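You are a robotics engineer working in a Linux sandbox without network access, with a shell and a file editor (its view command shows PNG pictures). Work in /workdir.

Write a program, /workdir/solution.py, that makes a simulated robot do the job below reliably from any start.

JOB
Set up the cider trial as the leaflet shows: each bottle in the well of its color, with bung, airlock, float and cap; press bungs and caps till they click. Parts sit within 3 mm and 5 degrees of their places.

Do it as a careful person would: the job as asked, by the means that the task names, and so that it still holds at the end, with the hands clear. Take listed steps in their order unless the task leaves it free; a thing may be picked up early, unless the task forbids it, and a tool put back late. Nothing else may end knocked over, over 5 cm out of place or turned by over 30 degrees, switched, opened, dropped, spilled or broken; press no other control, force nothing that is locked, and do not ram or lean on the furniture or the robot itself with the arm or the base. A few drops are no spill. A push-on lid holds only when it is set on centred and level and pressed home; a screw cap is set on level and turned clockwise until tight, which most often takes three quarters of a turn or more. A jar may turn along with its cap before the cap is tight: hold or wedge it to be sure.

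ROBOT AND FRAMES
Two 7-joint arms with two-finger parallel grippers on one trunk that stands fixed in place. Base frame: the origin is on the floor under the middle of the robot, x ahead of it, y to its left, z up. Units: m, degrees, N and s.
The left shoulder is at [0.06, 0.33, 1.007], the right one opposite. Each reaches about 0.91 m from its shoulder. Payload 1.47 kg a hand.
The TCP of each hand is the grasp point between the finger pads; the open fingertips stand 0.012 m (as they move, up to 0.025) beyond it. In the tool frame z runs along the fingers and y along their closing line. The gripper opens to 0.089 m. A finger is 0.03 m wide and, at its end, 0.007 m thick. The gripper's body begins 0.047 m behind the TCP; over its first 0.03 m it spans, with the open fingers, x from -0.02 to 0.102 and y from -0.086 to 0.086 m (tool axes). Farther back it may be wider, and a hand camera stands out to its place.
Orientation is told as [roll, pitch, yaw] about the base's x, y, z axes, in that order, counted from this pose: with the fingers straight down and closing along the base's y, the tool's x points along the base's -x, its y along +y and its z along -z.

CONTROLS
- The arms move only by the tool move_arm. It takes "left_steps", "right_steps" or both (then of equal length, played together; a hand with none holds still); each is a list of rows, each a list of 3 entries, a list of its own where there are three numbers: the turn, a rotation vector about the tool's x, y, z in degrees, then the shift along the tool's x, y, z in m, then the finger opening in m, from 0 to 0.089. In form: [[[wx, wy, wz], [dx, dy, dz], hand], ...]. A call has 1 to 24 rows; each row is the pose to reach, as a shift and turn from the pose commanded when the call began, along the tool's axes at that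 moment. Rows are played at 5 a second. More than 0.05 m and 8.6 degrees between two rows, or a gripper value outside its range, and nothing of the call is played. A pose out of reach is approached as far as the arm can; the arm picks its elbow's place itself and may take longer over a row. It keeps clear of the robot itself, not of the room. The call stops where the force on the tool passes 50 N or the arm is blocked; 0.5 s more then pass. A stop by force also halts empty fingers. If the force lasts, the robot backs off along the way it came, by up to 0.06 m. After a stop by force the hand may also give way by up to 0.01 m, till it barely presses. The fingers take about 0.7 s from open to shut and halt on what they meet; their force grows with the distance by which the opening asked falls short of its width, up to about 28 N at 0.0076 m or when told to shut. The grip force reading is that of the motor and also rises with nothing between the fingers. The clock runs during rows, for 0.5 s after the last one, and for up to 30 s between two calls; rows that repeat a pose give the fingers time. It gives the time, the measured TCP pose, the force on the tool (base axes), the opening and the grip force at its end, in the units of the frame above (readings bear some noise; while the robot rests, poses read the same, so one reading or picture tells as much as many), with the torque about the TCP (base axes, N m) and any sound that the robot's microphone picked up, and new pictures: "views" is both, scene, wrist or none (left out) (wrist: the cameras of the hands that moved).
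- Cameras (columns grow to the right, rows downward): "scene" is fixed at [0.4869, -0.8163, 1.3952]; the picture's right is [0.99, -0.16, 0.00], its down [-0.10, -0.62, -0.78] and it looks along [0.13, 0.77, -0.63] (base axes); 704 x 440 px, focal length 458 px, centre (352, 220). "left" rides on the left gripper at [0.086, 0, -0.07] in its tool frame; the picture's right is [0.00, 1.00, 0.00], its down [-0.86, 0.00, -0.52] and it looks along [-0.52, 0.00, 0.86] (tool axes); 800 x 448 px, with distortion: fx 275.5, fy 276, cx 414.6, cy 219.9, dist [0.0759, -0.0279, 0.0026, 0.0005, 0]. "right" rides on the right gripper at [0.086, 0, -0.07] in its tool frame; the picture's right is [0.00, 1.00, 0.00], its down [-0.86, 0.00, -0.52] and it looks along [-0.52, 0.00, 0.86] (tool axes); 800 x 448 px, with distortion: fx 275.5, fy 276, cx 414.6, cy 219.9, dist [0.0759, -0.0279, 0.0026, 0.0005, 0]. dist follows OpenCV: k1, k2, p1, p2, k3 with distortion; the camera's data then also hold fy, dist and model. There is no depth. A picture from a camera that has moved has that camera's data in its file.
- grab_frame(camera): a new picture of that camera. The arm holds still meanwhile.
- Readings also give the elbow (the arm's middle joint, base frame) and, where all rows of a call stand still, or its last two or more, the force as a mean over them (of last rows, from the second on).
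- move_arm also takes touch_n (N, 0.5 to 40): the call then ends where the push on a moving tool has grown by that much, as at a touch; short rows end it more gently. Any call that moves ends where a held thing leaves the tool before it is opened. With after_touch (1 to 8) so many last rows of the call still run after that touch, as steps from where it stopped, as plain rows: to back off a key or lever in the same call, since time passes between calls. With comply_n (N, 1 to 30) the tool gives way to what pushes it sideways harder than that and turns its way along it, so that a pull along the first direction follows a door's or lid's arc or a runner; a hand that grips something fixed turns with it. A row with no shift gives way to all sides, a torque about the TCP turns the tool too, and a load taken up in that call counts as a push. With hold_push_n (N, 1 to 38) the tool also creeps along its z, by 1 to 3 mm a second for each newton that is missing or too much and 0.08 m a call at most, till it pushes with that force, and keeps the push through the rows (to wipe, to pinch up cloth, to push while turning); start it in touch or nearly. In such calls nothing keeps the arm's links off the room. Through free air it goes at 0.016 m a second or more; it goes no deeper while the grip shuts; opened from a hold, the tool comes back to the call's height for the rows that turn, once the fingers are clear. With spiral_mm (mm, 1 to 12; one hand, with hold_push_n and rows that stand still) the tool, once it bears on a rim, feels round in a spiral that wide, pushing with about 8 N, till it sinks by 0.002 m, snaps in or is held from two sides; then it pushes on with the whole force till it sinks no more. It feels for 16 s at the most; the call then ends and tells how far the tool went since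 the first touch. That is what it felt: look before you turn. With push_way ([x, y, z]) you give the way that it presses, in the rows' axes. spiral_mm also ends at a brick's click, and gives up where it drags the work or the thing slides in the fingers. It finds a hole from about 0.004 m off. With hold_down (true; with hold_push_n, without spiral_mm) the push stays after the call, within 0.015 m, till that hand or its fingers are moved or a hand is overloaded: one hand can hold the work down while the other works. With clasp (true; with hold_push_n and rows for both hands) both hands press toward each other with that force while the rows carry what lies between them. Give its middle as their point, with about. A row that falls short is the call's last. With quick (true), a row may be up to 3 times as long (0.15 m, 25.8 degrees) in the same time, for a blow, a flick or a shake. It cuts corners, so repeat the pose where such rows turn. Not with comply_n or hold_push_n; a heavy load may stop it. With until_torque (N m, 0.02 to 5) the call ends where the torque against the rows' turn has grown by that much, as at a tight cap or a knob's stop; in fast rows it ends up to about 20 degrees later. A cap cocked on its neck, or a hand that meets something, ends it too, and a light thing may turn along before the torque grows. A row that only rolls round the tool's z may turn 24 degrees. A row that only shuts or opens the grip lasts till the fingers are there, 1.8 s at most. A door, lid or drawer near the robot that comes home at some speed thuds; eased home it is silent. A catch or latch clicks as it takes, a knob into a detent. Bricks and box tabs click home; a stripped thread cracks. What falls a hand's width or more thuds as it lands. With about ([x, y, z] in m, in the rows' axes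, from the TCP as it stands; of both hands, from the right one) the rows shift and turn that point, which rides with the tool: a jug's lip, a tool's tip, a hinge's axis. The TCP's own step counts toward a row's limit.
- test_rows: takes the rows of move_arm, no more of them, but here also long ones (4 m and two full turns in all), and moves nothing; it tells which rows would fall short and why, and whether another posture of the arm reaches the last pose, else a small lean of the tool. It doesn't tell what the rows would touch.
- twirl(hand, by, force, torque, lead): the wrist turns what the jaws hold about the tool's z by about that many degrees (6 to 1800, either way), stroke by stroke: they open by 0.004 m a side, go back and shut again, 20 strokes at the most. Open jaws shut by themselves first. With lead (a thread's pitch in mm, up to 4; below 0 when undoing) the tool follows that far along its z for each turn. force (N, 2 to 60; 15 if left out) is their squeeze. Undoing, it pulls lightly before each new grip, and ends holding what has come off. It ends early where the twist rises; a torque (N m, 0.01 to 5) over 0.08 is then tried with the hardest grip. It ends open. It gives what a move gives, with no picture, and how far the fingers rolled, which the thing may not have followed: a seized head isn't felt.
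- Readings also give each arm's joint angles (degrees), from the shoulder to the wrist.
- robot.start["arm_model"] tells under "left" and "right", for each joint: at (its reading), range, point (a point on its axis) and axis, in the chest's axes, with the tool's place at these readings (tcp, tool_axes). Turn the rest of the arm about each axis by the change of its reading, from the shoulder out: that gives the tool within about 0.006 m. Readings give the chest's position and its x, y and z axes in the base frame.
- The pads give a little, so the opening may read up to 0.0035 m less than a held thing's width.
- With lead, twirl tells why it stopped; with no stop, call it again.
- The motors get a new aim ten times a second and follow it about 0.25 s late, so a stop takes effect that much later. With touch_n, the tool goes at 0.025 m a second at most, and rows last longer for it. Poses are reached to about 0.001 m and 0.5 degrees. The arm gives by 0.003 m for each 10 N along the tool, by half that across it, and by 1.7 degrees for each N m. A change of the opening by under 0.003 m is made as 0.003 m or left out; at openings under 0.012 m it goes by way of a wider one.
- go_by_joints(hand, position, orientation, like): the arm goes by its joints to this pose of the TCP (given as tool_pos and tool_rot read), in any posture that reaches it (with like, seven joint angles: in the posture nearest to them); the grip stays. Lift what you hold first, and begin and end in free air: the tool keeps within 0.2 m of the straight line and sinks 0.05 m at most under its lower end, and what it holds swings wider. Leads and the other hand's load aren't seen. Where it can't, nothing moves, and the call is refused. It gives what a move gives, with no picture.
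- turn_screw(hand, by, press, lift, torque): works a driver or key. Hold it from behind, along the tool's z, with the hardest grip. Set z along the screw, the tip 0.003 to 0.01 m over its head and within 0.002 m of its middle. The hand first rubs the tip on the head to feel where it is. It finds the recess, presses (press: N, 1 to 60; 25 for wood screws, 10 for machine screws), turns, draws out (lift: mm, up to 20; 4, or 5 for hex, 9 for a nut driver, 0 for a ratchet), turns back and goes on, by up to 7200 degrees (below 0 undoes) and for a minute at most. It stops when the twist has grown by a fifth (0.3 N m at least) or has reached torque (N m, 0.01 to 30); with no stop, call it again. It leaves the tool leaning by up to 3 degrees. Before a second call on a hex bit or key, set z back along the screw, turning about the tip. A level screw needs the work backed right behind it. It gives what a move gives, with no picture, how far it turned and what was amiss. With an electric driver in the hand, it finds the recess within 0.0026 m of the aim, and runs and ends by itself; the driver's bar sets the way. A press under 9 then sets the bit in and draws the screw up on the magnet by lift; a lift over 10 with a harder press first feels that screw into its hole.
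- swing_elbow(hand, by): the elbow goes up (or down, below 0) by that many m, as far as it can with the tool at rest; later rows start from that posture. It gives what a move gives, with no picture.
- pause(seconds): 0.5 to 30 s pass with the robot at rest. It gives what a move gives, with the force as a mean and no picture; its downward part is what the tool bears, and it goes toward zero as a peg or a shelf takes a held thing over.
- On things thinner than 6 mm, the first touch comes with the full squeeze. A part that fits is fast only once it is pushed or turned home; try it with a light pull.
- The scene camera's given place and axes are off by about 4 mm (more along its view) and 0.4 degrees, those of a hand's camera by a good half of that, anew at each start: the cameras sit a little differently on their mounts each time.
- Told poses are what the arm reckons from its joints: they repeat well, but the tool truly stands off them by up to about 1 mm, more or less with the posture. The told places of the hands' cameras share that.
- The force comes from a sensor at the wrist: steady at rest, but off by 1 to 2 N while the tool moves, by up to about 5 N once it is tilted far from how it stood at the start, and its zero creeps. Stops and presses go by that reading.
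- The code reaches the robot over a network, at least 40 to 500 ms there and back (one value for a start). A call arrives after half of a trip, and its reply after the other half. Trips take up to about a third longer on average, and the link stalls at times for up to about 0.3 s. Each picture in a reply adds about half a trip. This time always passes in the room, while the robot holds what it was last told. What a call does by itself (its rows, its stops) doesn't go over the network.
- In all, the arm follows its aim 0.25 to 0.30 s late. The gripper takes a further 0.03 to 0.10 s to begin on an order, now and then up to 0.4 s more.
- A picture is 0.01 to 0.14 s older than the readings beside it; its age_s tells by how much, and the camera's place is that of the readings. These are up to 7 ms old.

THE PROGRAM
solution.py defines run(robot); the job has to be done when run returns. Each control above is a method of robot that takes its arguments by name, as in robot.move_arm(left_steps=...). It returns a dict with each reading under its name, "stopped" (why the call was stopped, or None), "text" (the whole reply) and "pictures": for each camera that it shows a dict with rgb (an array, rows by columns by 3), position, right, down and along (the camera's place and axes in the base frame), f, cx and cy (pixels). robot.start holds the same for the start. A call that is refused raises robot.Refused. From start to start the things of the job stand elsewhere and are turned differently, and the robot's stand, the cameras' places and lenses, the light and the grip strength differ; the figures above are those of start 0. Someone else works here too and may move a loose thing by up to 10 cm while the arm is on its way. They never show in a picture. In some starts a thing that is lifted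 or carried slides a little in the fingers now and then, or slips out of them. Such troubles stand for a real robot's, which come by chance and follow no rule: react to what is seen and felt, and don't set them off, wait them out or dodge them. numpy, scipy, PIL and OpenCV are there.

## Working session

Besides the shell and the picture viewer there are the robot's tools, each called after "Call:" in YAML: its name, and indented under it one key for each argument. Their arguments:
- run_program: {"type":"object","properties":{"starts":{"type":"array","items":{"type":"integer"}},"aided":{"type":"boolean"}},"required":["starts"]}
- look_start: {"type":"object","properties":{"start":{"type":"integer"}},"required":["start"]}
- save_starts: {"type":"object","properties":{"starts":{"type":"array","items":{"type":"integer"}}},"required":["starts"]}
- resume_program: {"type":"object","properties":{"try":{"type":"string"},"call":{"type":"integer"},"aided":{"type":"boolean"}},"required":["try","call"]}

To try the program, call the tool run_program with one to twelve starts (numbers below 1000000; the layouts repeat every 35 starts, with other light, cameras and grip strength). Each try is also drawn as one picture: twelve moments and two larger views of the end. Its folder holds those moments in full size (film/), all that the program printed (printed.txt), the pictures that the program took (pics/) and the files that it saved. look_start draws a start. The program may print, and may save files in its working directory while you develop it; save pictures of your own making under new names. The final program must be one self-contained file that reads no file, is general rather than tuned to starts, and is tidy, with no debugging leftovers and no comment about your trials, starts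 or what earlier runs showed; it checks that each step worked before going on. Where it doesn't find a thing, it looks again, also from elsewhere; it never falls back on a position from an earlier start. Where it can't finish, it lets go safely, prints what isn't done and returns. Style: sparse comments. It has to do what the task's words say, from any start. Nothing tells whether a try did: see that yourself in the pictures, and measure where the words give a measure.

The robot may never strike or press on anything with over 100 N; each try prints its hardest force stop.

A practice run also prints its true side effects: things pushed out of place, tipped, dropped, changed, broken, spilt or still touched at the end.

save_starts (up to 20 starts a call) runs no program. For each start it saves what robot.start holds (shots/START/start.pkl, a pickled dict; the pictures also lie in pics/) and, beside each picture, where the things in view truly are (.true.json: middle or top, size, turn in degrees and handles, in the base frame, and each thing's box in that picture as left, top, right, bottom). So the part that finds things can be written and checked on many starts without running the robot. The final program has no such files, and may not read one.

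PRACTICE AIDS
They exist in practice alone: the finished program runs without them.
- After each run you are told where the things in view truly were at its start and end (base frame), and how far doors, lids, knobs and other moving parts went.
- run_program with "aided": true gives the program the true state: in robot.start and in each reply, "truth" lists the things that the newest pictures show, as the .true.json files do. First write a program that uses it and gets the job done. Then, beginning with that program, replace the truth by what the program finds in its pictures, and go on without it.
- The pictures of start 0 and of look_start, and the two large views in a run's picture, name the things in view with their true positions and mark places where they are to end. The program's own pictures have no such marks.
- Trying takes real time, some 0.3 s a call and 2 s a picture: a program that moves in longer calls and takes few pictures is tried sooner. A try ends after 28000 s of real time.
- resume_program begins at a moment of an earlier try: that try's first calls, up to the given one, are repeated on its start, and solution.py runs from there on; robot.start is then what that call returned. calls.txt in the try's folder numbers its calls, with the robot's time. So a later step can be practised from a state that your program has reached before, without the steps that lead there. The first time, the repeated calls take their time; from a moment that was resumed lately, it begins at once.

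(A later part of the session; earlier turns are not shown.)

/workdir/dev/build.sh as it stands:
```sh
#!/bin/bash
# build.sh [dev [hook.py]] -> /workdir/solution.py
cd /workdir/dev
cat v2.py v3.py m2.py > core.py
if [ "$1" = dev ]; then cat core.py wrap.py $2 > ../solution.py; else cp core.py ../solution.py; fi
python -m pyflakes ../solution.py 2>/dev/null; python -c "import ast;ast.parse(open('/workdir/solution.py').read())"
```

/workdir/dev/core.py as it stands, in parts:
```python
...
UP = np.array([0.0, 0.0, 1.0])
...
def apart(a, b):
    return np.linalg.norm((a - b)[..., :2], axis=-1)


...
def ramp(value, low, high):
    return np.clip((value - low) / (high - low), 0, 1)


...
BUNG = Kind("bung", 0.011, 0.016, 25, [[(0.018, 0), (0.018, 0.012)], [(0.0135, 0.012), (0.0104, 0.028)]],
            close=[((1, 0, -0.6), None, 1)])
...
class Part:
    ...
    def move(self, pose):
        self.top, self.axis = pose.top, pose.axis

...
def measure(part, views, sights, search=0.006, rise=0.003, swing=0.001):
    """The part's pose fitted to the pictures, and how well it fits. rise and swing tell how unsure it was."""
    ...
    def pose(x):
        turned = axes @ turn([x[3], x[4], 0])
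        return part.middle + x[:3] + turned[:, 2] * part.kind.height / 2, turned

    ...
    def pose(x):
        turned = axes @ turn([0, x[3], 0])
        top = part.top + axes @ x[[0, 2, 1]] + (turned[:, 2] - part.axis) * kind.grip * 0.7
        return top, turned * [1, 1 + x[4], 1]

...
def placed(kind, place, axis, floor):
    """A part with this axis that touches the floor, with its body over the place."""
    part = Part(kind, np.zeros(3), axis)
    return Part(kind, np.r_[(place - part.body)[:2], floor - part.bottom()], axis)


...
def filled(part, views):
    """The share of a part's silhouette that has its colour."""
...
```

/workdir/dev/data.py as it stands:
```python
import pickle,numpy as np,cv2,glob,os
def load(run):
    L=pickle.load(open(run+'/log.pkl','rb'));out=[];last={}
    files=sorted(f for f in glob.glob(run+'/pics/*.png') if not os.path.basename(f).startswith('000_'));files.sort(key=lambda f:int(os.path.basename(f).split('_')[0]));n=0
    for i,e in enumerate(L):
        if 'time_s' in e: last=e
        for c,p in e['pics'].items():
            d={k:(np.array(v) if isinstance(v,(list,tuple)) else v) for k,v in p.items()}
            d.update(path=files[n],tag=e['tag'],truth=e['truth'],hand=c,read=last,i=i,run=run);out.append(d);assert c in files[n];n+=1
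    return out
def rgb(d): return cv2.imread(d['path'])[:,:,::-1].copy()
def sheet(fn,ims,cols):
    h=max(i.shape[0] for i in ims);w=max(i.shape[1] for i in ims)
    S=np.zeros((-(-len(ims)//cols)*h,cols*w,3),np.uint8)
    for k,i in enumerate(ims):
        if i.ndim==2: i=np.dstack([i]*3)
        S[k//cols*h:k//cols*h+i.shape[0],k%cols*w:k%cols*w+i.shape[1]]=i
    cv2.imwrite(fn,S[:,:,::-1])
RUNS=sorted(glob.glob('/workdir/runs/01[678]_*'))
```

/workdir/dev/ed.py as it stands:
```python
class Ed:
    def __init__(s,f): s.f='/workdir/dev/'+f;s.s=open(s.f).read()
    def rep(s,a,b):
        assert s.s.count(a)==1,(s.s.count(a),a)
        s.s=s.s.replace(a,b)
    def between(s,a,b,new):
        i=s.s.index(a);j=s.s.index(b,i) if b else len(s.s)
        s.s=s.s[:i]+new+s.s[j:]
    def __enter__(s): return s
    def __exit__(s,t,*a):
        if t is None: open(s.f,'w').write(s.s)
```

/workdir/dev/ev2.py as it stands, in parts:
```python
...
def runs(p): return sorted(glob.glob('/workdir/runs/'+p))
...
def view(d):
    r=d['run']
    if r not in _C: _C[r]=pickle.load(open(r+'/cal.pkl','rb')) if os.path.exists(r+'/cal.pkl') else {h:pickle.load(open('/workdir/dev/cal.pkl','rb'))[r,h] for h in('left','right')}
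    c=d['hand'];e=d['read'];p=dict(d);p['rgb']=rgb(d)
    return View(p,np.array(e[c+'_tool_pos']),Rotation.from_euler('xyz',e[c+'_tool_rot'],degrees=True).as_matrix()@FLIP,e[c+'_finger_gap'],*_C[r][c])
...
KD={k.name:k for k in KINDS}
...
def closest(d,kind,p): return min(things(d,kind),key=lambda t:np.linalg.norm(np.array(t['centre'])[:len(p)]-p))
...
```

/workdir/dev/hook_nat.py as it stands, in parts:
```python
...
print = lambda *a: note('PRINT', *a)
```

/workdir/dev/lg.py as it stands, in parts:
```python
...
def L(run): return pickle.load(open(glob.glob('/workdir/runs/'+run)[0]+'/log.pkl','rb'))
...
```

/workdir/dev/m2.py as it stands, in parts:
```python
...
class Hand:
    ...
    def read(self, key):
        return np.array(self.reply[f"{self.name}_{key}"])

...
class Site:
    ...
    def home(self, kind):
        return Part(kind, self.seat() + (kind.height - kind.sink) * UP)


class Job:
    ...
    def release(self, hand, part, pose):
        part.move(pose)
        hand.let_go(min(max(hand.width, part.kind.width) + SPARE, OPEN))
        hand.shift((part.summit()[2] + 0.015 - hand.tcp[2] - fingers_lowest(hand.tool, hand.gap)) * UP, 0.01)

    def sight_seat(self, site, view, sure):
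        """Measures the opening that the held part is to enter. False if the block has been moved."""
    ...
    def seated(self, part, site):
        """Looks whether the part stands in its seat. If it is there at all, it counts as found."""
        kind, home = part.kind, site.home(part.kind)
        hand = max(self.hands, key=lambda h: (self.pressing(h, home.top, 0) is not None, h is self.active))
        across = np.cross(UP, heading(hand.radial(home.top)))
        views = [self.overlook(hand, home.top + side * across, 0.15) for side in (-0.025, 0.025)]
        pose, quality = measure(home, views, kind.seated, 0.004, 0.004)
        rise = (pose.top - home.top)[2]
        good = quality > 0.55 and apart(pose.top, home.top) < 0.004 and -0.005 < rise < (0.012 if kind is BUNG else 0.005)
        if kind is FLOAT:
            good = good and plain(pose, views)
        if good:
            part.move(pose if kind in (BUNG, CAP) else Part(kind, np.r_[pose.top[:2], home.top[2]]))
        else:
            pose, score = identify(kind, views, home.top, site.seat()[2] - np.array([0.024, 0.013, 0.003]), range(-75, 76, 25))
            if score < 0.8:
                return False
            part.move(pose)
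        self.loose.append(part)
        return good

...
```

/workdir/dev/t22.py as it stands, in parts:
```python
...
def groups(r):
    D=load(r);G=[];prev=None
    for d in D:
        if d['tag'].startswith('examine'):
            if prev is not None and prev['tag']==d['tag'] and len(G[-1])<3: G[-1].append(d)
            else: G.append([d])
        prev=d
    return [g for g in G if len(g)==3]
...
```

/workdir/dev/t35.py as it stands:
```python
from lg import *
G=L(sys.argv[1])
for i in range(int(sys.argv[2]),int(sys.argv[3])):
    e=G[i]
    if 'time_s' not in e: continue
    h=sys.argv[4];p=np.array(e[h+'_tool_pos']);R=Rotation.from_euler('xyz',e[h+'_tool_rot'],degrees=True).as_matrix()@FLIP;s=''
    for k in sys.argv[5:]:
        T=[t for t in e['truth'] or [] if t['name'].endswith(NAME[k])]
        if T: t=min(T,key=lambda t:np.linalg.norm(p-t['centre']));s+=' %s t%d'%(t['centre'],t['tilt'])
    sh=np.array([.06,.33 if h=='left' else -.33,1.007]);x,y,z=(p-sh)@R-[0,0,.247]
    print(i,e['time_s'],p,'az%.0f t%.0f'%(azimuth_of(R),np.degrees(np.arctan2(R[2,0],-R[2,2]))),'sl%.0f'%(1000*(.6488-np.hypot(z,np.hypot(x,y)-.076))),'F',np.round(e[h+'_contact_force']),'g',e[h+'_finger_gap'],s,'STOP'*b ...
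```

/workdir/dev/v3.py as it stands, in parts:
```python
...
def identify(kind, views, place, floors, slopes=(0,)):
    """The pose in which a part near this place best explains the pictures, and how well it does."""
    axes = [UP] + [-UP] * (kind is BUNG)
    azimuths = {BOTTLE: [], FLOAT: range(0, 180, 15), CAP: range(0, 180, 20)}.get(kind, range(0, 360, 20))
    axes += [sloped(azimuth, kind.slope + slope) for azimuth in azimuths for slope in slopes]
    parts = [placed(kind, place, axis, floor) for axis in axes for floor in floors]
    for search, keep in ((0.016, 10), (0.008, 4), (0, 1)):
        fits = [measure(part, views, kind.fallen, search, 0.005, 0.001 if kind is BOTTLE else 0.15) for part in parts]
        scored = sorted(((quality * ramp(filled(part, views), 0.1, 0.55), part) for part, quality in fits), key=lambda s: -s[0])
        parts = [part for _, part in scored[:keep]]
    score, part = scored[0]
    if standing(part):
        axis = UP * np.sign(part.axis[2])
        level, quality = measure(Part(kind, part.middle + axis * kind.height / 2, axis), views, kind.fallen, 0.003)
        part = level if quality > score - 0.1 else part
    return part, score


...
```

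```bash
cd /workdir/dev; cat lg.py | head -30; python - <<'E'
from lg import *
G=L('026_start39')
for i in (329,330,331,332):
    e=G[i]; print(i, {k:v for k,v in e.items() if k.startswith('right_joint') or 'reach' in k or k=='right_elbow'}); 
print(G[331].get('text','')[:900])
E
python t35.py 026_start39 252 258 right float; python t35.py 026_start39 255 258 left float | cut -c1-80
```

```text
import pickle,sys,numpy as np,glob
from core import *
np.set_printoptions(suppress=True,precision=4,linewidth=220)
def L(run): return pickle.load(open(glob.glob('/workdir/runs/'+run)[0]+'/log.pkl','rb'))
NAME={'bottle':'bottle','bung':'rubber bung','airlock':'airlock','float':'airlock float','cap':'dust cap','block':'block'}
def show(run,a,b,h,kind=None):
    G=L(run);sh=np.array([.06,.33 if h=='left' else -.33,1.007])
    for i in range(a,b):
        e=G[i]
        if 'time_s' not in e: continue
        p=np.array(e[h+'_tool_pos']);R=Rotation.from_euler('xyz',e[h+'_tool_rot'],degrees=True).as_matrix()@FLIP
        x,y,z=(p-sh)@R-[0,0,.247];s=''
        if kind and e['truth']:
            T=[t for t in e['truth'] if t['name'].endswith(NAME[kind])]
            if T: t=min(T,key=lambda t:np.linalg.norm(p-t['centre']));s='%s %d'%(t['centre'],t['tilt'])
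        print(i,e['time_s'],p,'az%.0f t%.0f'%(azimuth_of(R),np.degrees(np.arctan2(R[2,0],-R[2,2]))),'sl%.0f'%(1000*(.6488-np.hypot(z,np.hypot(x,y)-.076))),'F',np.round(e[h+'_contact_force'],1),'g',e[h+'_finger_gap'],np.int32(e[h+'_joint angles']),s,(e['stopped'] or '')[10:50],[k for k in e if 'short' in k or 'reach' in k] or '')
if __name__=='__main__': show(sys.argv[1],int(sys.argv[2]),int(sys.argv[3]),*sys.argv[4:])
329 {'right_joint angles': [-0.5, 31.1, 25.4, 112.4, 98.8, -18.8, -95.2], 'right_elbow': [0.252, -0.3091, 1.2331]}
330 {'right_joint angles': [6.1, 60.2, 53.8, 62.3, 112.4, -47.8, -140.7], 'right_elbow': [0.3242, -0.2592, 1.1259]}
331 {'right_joint angles': [20.6, 71.4, 64.7, 23.9, 110.8, -63.7, -163.2], 'right_elbow': [0.3101, -0.185, 1.0788], 'right hand out of reach, approached as far as the arm can': 'row 4 (row 4: the arm is stretched; short by 0.01 m and 0.0 degrees)'}
332 {'right_joint angles': [16.0, 72.0, 77.4, 31.8, 97.7, -66.1, -158.0], 'right_elbow': [0.3171, -0.203, 1.087], 'right hand out of reach, approached as far as the arm can': 'row 1 (row 1: the arm is stretched; short by 0.008 m and 0.0 degrees)'}

252 485.6 [ 0.5911 -0.3455  0.8048] az-2 t35 sl319 F [0. 0. 0.] g 0.0263  [0.595, -0.345, 0.769] t0  
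253 491.4 [ 0.6399 -0.1551  0.842 ] az14 t35 sl247 F [ 0.  0. -1.] g 0.026  [0.643, -0.154, 0.806] t1  
254 496.9 [0.6909 0.0442 1.0132] az30 t35 sl94 F [ 1.  0. -1.] g 0.026  [0.694, 0.046, 0.978] t1  
255 498.4 [0.6928 0.0526 1.0287] az31 t35 sl84 F [ 0.  0. -0.] g 0.026  [0.696, 0.055, 0.993] t1  
257 500.4 [0.6928 0.0527 1.0683] az31 t35 sl70 F [ 0.  0. -0.] g 0.026  [0.695, 0.055, 1.033] t1  
255 498.4 [0.5014 0.4814 1.0993] az18 t30 sl263 F [0. 0. 0.] g 0.0  [0.696, 0.05
257 500.4 [0.5014 0.4814 1.0993] az18 t30 sl263 F [0. 0. 0.] g 0.0  [0.695, 0.05
```

```bash
cd /workdir/dev; cat wrap.py; cat t34.py; cat t36.py; cat fin.py; grep -n "examine" ../runs/026_start42/out.txt | cut -c1-160
```

```text
# ---- dev harness
import pickle, builtins, time, traceback
np.set_printoptions(suppress=True, precision=4, linewidth=220)
OUT = open('out.txt', 'w'); LOG = []; STATE = {'tag': '', 't': 0, 'truth': None}
def note(*a): builtins.print('%6.1f' % STATE['t'], *a, file=OUT, flush=True)
def print(*a): note('PRINT', *a); builtins.print(*a)
class Spy:
    def __init__(s, r): s.r = r; s.start = r.start; s.Refused = r.Refused
    def __getattr__(s, k):
        f = getattr(s.r, k)
        def g(**kw):
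            r = f(**kw)
            e = {a: b for a, b in r.items() if a not in ('pictures', 'text')}; e['call'] = k; e['tag'] = STATE['tag']
            e['pics'] = {c: {a: b for a, b in p.items() if a != 'rgb'} for c, p in r['pictures'].items()}
            e.setdefault('truth', None); STATE['t'] = r.get('time_s', STATE['t']); STATE['truth'] = e['truth'] or STATE['truth']
            if r.get('heard'): note('   heard', r['heard'])
            if r.get('stopped'): note('   stopped', r['stopped'][:90])
            LOG.append(e); return r
        return g
def brief(x):
    if isinstance(x, Part): return '%s%s%s' % (x.kind.name, x.top.round(4), '' if x.axis[2] > .9999 else x.axis.round(2))
    if isinstance(x, Hand): return x.name
    if isinstance(x, Grasp): return 'G(%.0f,%.0f,w%.0f%s)' % (x.azimuth, x.tilt, x.width * 1000, 't' * (x.spare < .02))
    if isinstance(x, (tuple, list)): return '(' + ' '.join(brief(y) for y in x) + ')'
    if isinstance(x, np.ndarray): return str(x.round(3)) if x.ndim == 1 else 'R(%.0f,%.0f)' % (azimuth_of(x), np.degrees(np.arctan2(x[2, 0], -x[2, 2]))) if x.shape == (3, 3) else ''
    if isinstance(x, float): return '%.3f' % x
    if isinstance(x, Site): return 'site%s' % x.mouth[:2].round(3)
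    if isinstance(x, (View, Job)): return ''
    return x.name if isinstance(x, Kind) else str(x)
DEPTH = [0]; QUIET = [0]
def traced(name, f, tagged=True):
    def g(*a, **k):
        old = STATE['tag']
        if tagged: STATE['tag'] = name + ' ' + ' '.join(x.kind.name for x in a if isinstance(x, Part)); note(' ' * DEPTH[0] + '>' + name, '#%d' % len(LOG), *map(brief, a))
        QUIET[0] += name == 'identify'; DEPTH[0] += 1; t0 = time.process_time()
        try:
            r = f(*a, **k)
            if r is not None and (tagged or not (old.startswith(('survey', 'search', 'examine')) or QUIET[0] and name == 'measure') or name == 'identify'): note(' ' * DEPTH[0] + '=' + name, brief(r), *(['cpu %.0fs' % (time.process_time() - t0)] if time.process_time() - t0 > 3 else []))
            return r
        finally: STATE['tag'] = old; DEPTH[0] -= 1; QUIET[0] -= name == 'identify'
    return g
for n in ('survey', 'mount', 'search', 'examine', 'plan', 'pick', 'put_down', 'insert', 'seated', 'press', 'recover'): setattr(Job, n, traced(n, getattr(Job, n)))
for n in ('measure', 'find_held', 'identify'): globals()[n] = traced(n, globals()[n], False)
_release = Job.release
def release(s, hand, part, pose):
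    note('    release at', hand.measured()[0], 'F', hand.read('contact_force'), 'part z %.4f' % carried(hand.load, *hand.measured()).top[2]); return _release(s, hand, part, pose)
Job.release = release
_unfold = Hand.unfold
def unfold(s):
    a = s.read('joint angles'); _unfold(s); note('   unfold', s.name, a.round(), s.read('joint angles').round())
Hand.unfold = unfold

def run(robot, _run=run):
    global JOB
    try: _run(Spy(robot))
    except Exception: note(traceback.format_exc()); raise
    finally:
        pickle.dump(LOG, open('log.pkl', 'wb'))
_adjust = Hand.adjust
def adjust(s, *a):
    r = _adjust(s, *a); STATE.setdefault('cal', {})[s.name] = (s.mount, s.gains); pickle.dump(STATE['cal'], open('cal.pkl', 'wb')); return r
Hand.adjust = adjust
from ev2 import *
import re,collections,time
F=collections.defaultdict(list)
SEAT={'bottle':.775,'bung':.8835,'airlock':.896,'float':.951,'cap':.951}
NEXT={'bottle':['bung'],'bung':['airlock'],'airlock':['float'],'float':['cap'],'cap':[]}
def ident(k,V,xy):
    return identify(KD[k],V,np.r_[xy,0],SEAT[k]+np.array([-.024,-.013,-.003]),range(-75,76,25))
for r in runs('024*')+runs('023_start1[35]')+runs('023_start[29]'):
    D=[d for d in load(r) if d['tag'].startswith('seated')];L=open(r+'/out.txt').read().split('\n');seen=set()
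    S=[(re.search(r'site\[(.*?)\]',l)[1],float(l.split()[0])) for l in L if '>seated' in l];R=[(l.split()[-1],float(l.split()[0])) for l in L if '=seated' in l]
    for (xy,t0) in S:
        res=next(((a,t) for a,t in R if t>=t0),None)
        P=[d for d in D if res and t0<=d['read']['time_s']<=res[1]+.01]
        if len(P)!=2: continue
        xy=np.array(xy.split(),float);k=P[0]['tag'].split()[1];V=[view(d) for d in P]
        if res[0]!='True':
            p,s=ident(k,V,xy);T=[t for t in things(P[-1],k) if apart(np.array(t['centre']),np.r_[xy,0])<.04]
            print(r[-8:],t0,k,'%.2f'%s,p.middle,'%.0f'%angle(p.axis,UP),[(t['centre'],t['tilt']) for t in T])
        elif k not in seen:
            seen.add(k)
            for n in NEXT[k]: F[n].append(ident(n,V,xy)[1])
for k in F: print('absent',k,np.sort(F[k]).round(2))
from ev2 import *
import sys
O=[]
for a in sys.argv[2:]:
    run,t=a.split('@');r=runs(run)[0];d=min(load(r),key=lambda d:abs(d['read']['time_s']-float(t)));v=view(d)
    T=closest(d,sys.argv[1],v.tcp);print(a,d['read']['time_s'],T['centre'],T['tilt'],v.gap);O.append(crop(v,np.array(T['centre']),110,1.7))
sheet('/workdir/pics/a.png',O,4)
import pickle,sys,glob,numpy as np
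def stacks(T):
    b=[t for t in T if 'block' in t['name']][0];y=np.radians(b['yaw']);out=[]
    for k in(-1,0,1):
        w=np.array(b['centre'][:2])+k*.085*np.array([np.cos(y),np.sin(y)])
        S=sorted([t for t in T if 'block' not in t['name'] and np.linalg.norm(t['centre'][:2]-w)<.02],key=lambda t:t['centre'][2])
        out.append([(t['name'],1000*np.linalg.norm(t['centre'][:2]-w),t['tilt'],t['foot_top_z'][1]) for t in S])
    return out
if __name__=='__main__':
  for r in sorted(glob.glob('/workdir/runs/018*')):
    L=pickle.load(open(r+'/log.pkl','rb'))
    print(r[-2:],' | '.join(' '.join('%.0f/%d'%s[1:3] for s in S) for S in stacks(L[-1]['truth'])))
76: 181.2   >examine #90  bung[0.6278 0.1462 0.7615][0.47 0.78 0.41]
78: 191.6    =examine (bung[0.6273 0.145  0.7604][0.46 0.8  0.39] 0.887) cpu 6s
133: 321.6   >examine #161  bung[0.6817 0.1642 0.7681]
135: 331.9    =examine (bung[0.679  0.1634 0.7676][-0.33  0.    0.94] 0.794) cpu 6s
247: 573.3   >examine #292  bung[0.6732 0.0913 0.7606][-0.89 -0.23  0.39]
249: 583.7    =examine (bung[0.6724 0.0894 0.7609][-0.87 -0.24  0.42] 0.765) cpu 6s
496:1039.3   >examine #531  airlock[ 0.5864 -0.3149  0.8299]
498:1050.7    =examine (airlock[ 0.5864 -0.3147  0.8295] 1.000) cpu 7s
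538:1110.5   >examine #569  airlock[ 0.524  -0.2208  0.7569][-1.    0.03 -0.01]
540:1121.9    =examine (airlock[ 0.5239 -0.2205  0.7576][-1.    0.03  0.01] 0.947) cpu 8s
585:1229.4   >examine #618  float[ 0.6306 -0.4135  0.7903]
587:1239.2    =examine (float[ 0.6308 -0.4134  0.789 ] 0.891) cpu 3s
663:1379.9   >examine #705  cap[ 0.6653 -0.3821  0.7607]
665:1389.0    =examine (cap[ 0.6656 -0.382   0.7592] 0.980)
```

```bash
cd /workdir/dev; cat ev2.py; cat > t40.py <<'E'
from ev2 import *
import re,sys
def ident(kind, views, place, floors, slopes=(0,)):
    axes = [UP] + [-UP] * (kind is BUNG)
    level=[placed(kind,place,a,f) for a in axes for f in floors]
    for search, keep in ((0.016, 4), (0.008, 2), (0, 1)):
        fits = [measure(part, views, kind.fallen, search, 0.005, 0.001) for part in level]
        scored = sorted(((quality * ramp(filled(part, views), 0.1, 0.55), part) for part, quality in fits), key=lambda s: -s[0])
        level = [part for _, part in scored[:keep]]
    return scored[0]
for r in runs(sys.argv[1]):
    D=[d for d in load(r) if d['tag'].startswith('examine')];L=open(r+'/out.txt').read().split('\n')
    S=[(re.search(r'(\w+)\[(.*?)\]',l).groups(),float(l.split()[0])) for l in L if '>examine' in l];R=[(l,float(l.split()[0])) for l in L if '=examine' in l]
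    for ((k,xy),t0),(res,t1) in zip(S,R):
        P=[d for d in D if t0<d['read']['time_s']<=t1+.01][:3]
        if len(P)<3: continue
        xy=np.array(xy.split(),float);V=[view(d) for d in P]
        T=closest(P[-1],k,xy)
        if T is None or apart(np.array(T['centre']),xy)>.05: continue
        s,p=ident(KD[k],V,np.array(T['centre']),.74+np.array([.002,.012,.023,.034]))
        print(r[-8:],t0,k,'truth',T['centre'],T['tilt'],'| level %.2f'%s,p.middle,p.axis[2].round(),'|',res.split('=examine')[1][:60],flush=True)
E
(python t40.py '026_start3*' > /tmp/a.txt &  python t40.py '026_start[46]*' > /tmp/b.txt; wait); cat /tmp/a.txt /tmp/b.txt | cut -c1-190
```

```text
import pickle,glob,os,numpy as np,cv2
from core import *
from data import load,rgb,sheet
np.set_printoptions(suppress=True,precision=3,linewidth=220)
def runs(p): return sorted(glob.glob('/workdir/runs/'+p))
_C={}
def view(d):
    r=d['run']
    if r not in _C: _C[r]=pickle.load(open(r+'/cal.pkl','rb')) if os.path.exists(r+'/cal.pkl') else {h:pickle.load(open('/workdir/dev/cal.pkl','rb'))[r,h] for h in('left','right')}
    c=d['hand'];e=d['read'];p=dict(d);p['rgb']=rgb(d)
    return View(p,np.array(e[c+'_tool_pos']),Rotation.from_euler('xyz',e[c+'_tool_rot'],degrees=True).as_matrix()@FLIP,e[c+'_finger_gap'],*_C[r][c])
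def top(o): return np.array([*o['centre'][:2],o['foot_top_z'][1]])
NAME={'bottle':'bottle','bung':'rubber bung','airlock':'airlock','float':'airlock float','cap':'dust cap','block':'block'}
KD={k.name:k for k in KINDS}
def things(d,kind): return [t for t in d['truth'] if t['name'].endswith(NAME[kind])]
def closest(d,kind,p): return min(things(d,kind),key=lambda t:np.linalg.norm(np.array(t['centre'])[:len(p)]-p))
def crop(v,p,w=50,s=4,marks=()):
    u=v.project(p).round().astype(int);im=cv2.getRectSubPix(np.clip(v.lens['rgb']*1.,0,255).astype(np.uint8),(2*w+1,2*w+1),(float(u[0]),float(u[1])))
    im=cv2.resize(im,None,fx=s,fy=s,interpolation=cv2.INTER_CUBIC)
    for P in marks:
        for q in (v.project(P)-u+w+.5)*s-.5: cv2.circle(im,(int(round(q[0])),int(round(q[1]))),1,(255,0,255),-1)
    return im
_start36 250.2 bung truth [0.711, 0.149, 0.755] 65 | level 0.43 [0.714 0.148 0.764] -1.0 |  (bung[0.7209 0.1407 0.7623][ 0.65 -0.67  0.37] 0.956) cpu 6
_start36 463.0 airlock truth [0.602, -0.187, 0.757] 90 | level 0.15 [ 0.615 -0.186  0.777] 1.0 |  (airlock[ 0.5621 -0.1878  0.7578][-1.   -0.02  0.01] 0.978)
_start37 322.4 bung truth [0.721, 0.311, 0.762] 0 | level 0.93 [0.721 0.311 0.762] 1.0 |  (bung[0.7211 0.3112 0.7757] 0.995) cpu 6s
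_start38 793.7 cap truth [0.73, -0.369, 0.754] 0 | level 0.98 [ 0.73  -0.369  0.754] 1.0 |  (cap[ 0.7301 -0.3689  0.7601] 0.945)
_start39 181.3 bung truth [0.624, 0.137, 0.754] 0 | level 1.00 [0.624 0.137 0.754] 1.0 |  (bung[0.6241 0.1369 0.7679] 0.957) cpu 6s
_start40 290.5 bung truth [0.674, 0.11, 0.754] 0 | level 0.99 [0.675 0.111 0.754] 1.0 |  (bung[0.6747 0.1114 0.768 ] 0.995) cpu 6s
_start40 766.7 airlock truth [0.7, -0.205, 0.814] 0 | level 0.94 [ 0.7   -0.205  0.815] 1.0 |  (airlock[ 0.6999 -0.2045  0.8544] 0.988) cpu 7s
_start41 274.6 bung truth [0.698, 0.122, 0.754] 0 | level 0.88 [0.698 0.122 0.754] 1.0 |  (bung[0.6982 0.1219 0.7677] 0.973) cpu 6s
_start41 793.0 cap truth [0.746, -0.343, 0.754] 0 | level 0.98 [ 0.745 -0.344  0.754] 1.0 |  (cap[ 0.7446 -0.3437  0.7596] 1.000)
_start42 181.2 bung truth [0.621, 0.135, 0.755] 65 | level 0.35 [0.622 0.135 0.752] -1.0 |  (bung[0.6273 0.145  0.7604][0.46 0.8  0.39] 0.887) cpu 6s
_start42 321.6 bung truth [0.681, 0.164, 0.754] 0 | level 0.68 [0.681 0.164 0.753] 1.0 |  (bung[0.679  0.1634 0.7676][-0.33  0.    0.94] 0.794) cpu 6
_start42 573.3 bung truth [0.685, 0.094, 0.755] 65 | level 0.40 [0.681 0.092 0.763] -1.0 |  (bung[0.6724 0.0894 0.7609][-0.87 -0.24  0.42] 0.765) cpu 6
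_start42 1039.3 airlock truth [0.587, -0.315, 0.789] 0 | level 1.00 [ 0.586 -0.315  0.79 ] 1.0 |  (airlock[ 0.5864 -0.3147  0.8295] 1.000) cpu 7s
_start42 1110.5 airlock truth [0.564, -0.222, 0.757] 90 | level 0.22 [ 0.567 -0.225  0.779] 1.0 |  (airlock[ 0.5239 -0.2205  0.7576][-1.    0.03  0.01] 0.947)
_start42 1229.4 float truth [0.631, -0.414, 0.769] 0 | level 0.86 [ 0.631 -0.413  0.768] 1.0 |  (float[ 0.6308 -0.4134  0.789 ] 0.891) cpu 3s
_start42 1379.9 cap truth [0.666, -0.382, 0.754] 0 | level 0.98 [ 0.666 -0.382  0.753] 1.0 |  (cap[ 0.6656 -0.382   0.7592] 0.980)
_start66 343.8 bung truth [0.718, 0.133, 0.754] 0 | level 0.97 [0.718 0.133 0.754] 1.0 |  (bung[0.7178 0.133  0.7675] 0.960) cpu 6s
_start66 375.1 bung truth [0.636, 0.105, 0.755] 65 | level 0.47 [0.64  0.105 0.744] 1.0 |  (bung[0.6481 0.1091 0.7614][0.86 0.29 0.41] 0.911) cpu 6s
```

```bash
cd /workdir/dev; python - <<'E'
from ed import Ed
with Ed('v3.py') as e:
    e.rep("part = level if quality > score - 0.1 else part","part = level if quality > score - 0.2 else part")
with Ed('m2.py') as e:
    e.rep("(0.012 if kind is BUNG else 0.005)","(0.0165 if kind is BUNG else 0.005)")
    e.rep("""            part.move(pose)
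        self.loose.append(part)
        return good
""","""            part.move(pose)
            good = kind is BUNG and pose.axis[2] > 0.99 and apart(pose.top, home.top) < 0.003
        self.loose.append(part)
        return good
""")
E
./build.sh dev
```

```text
(no output)
```

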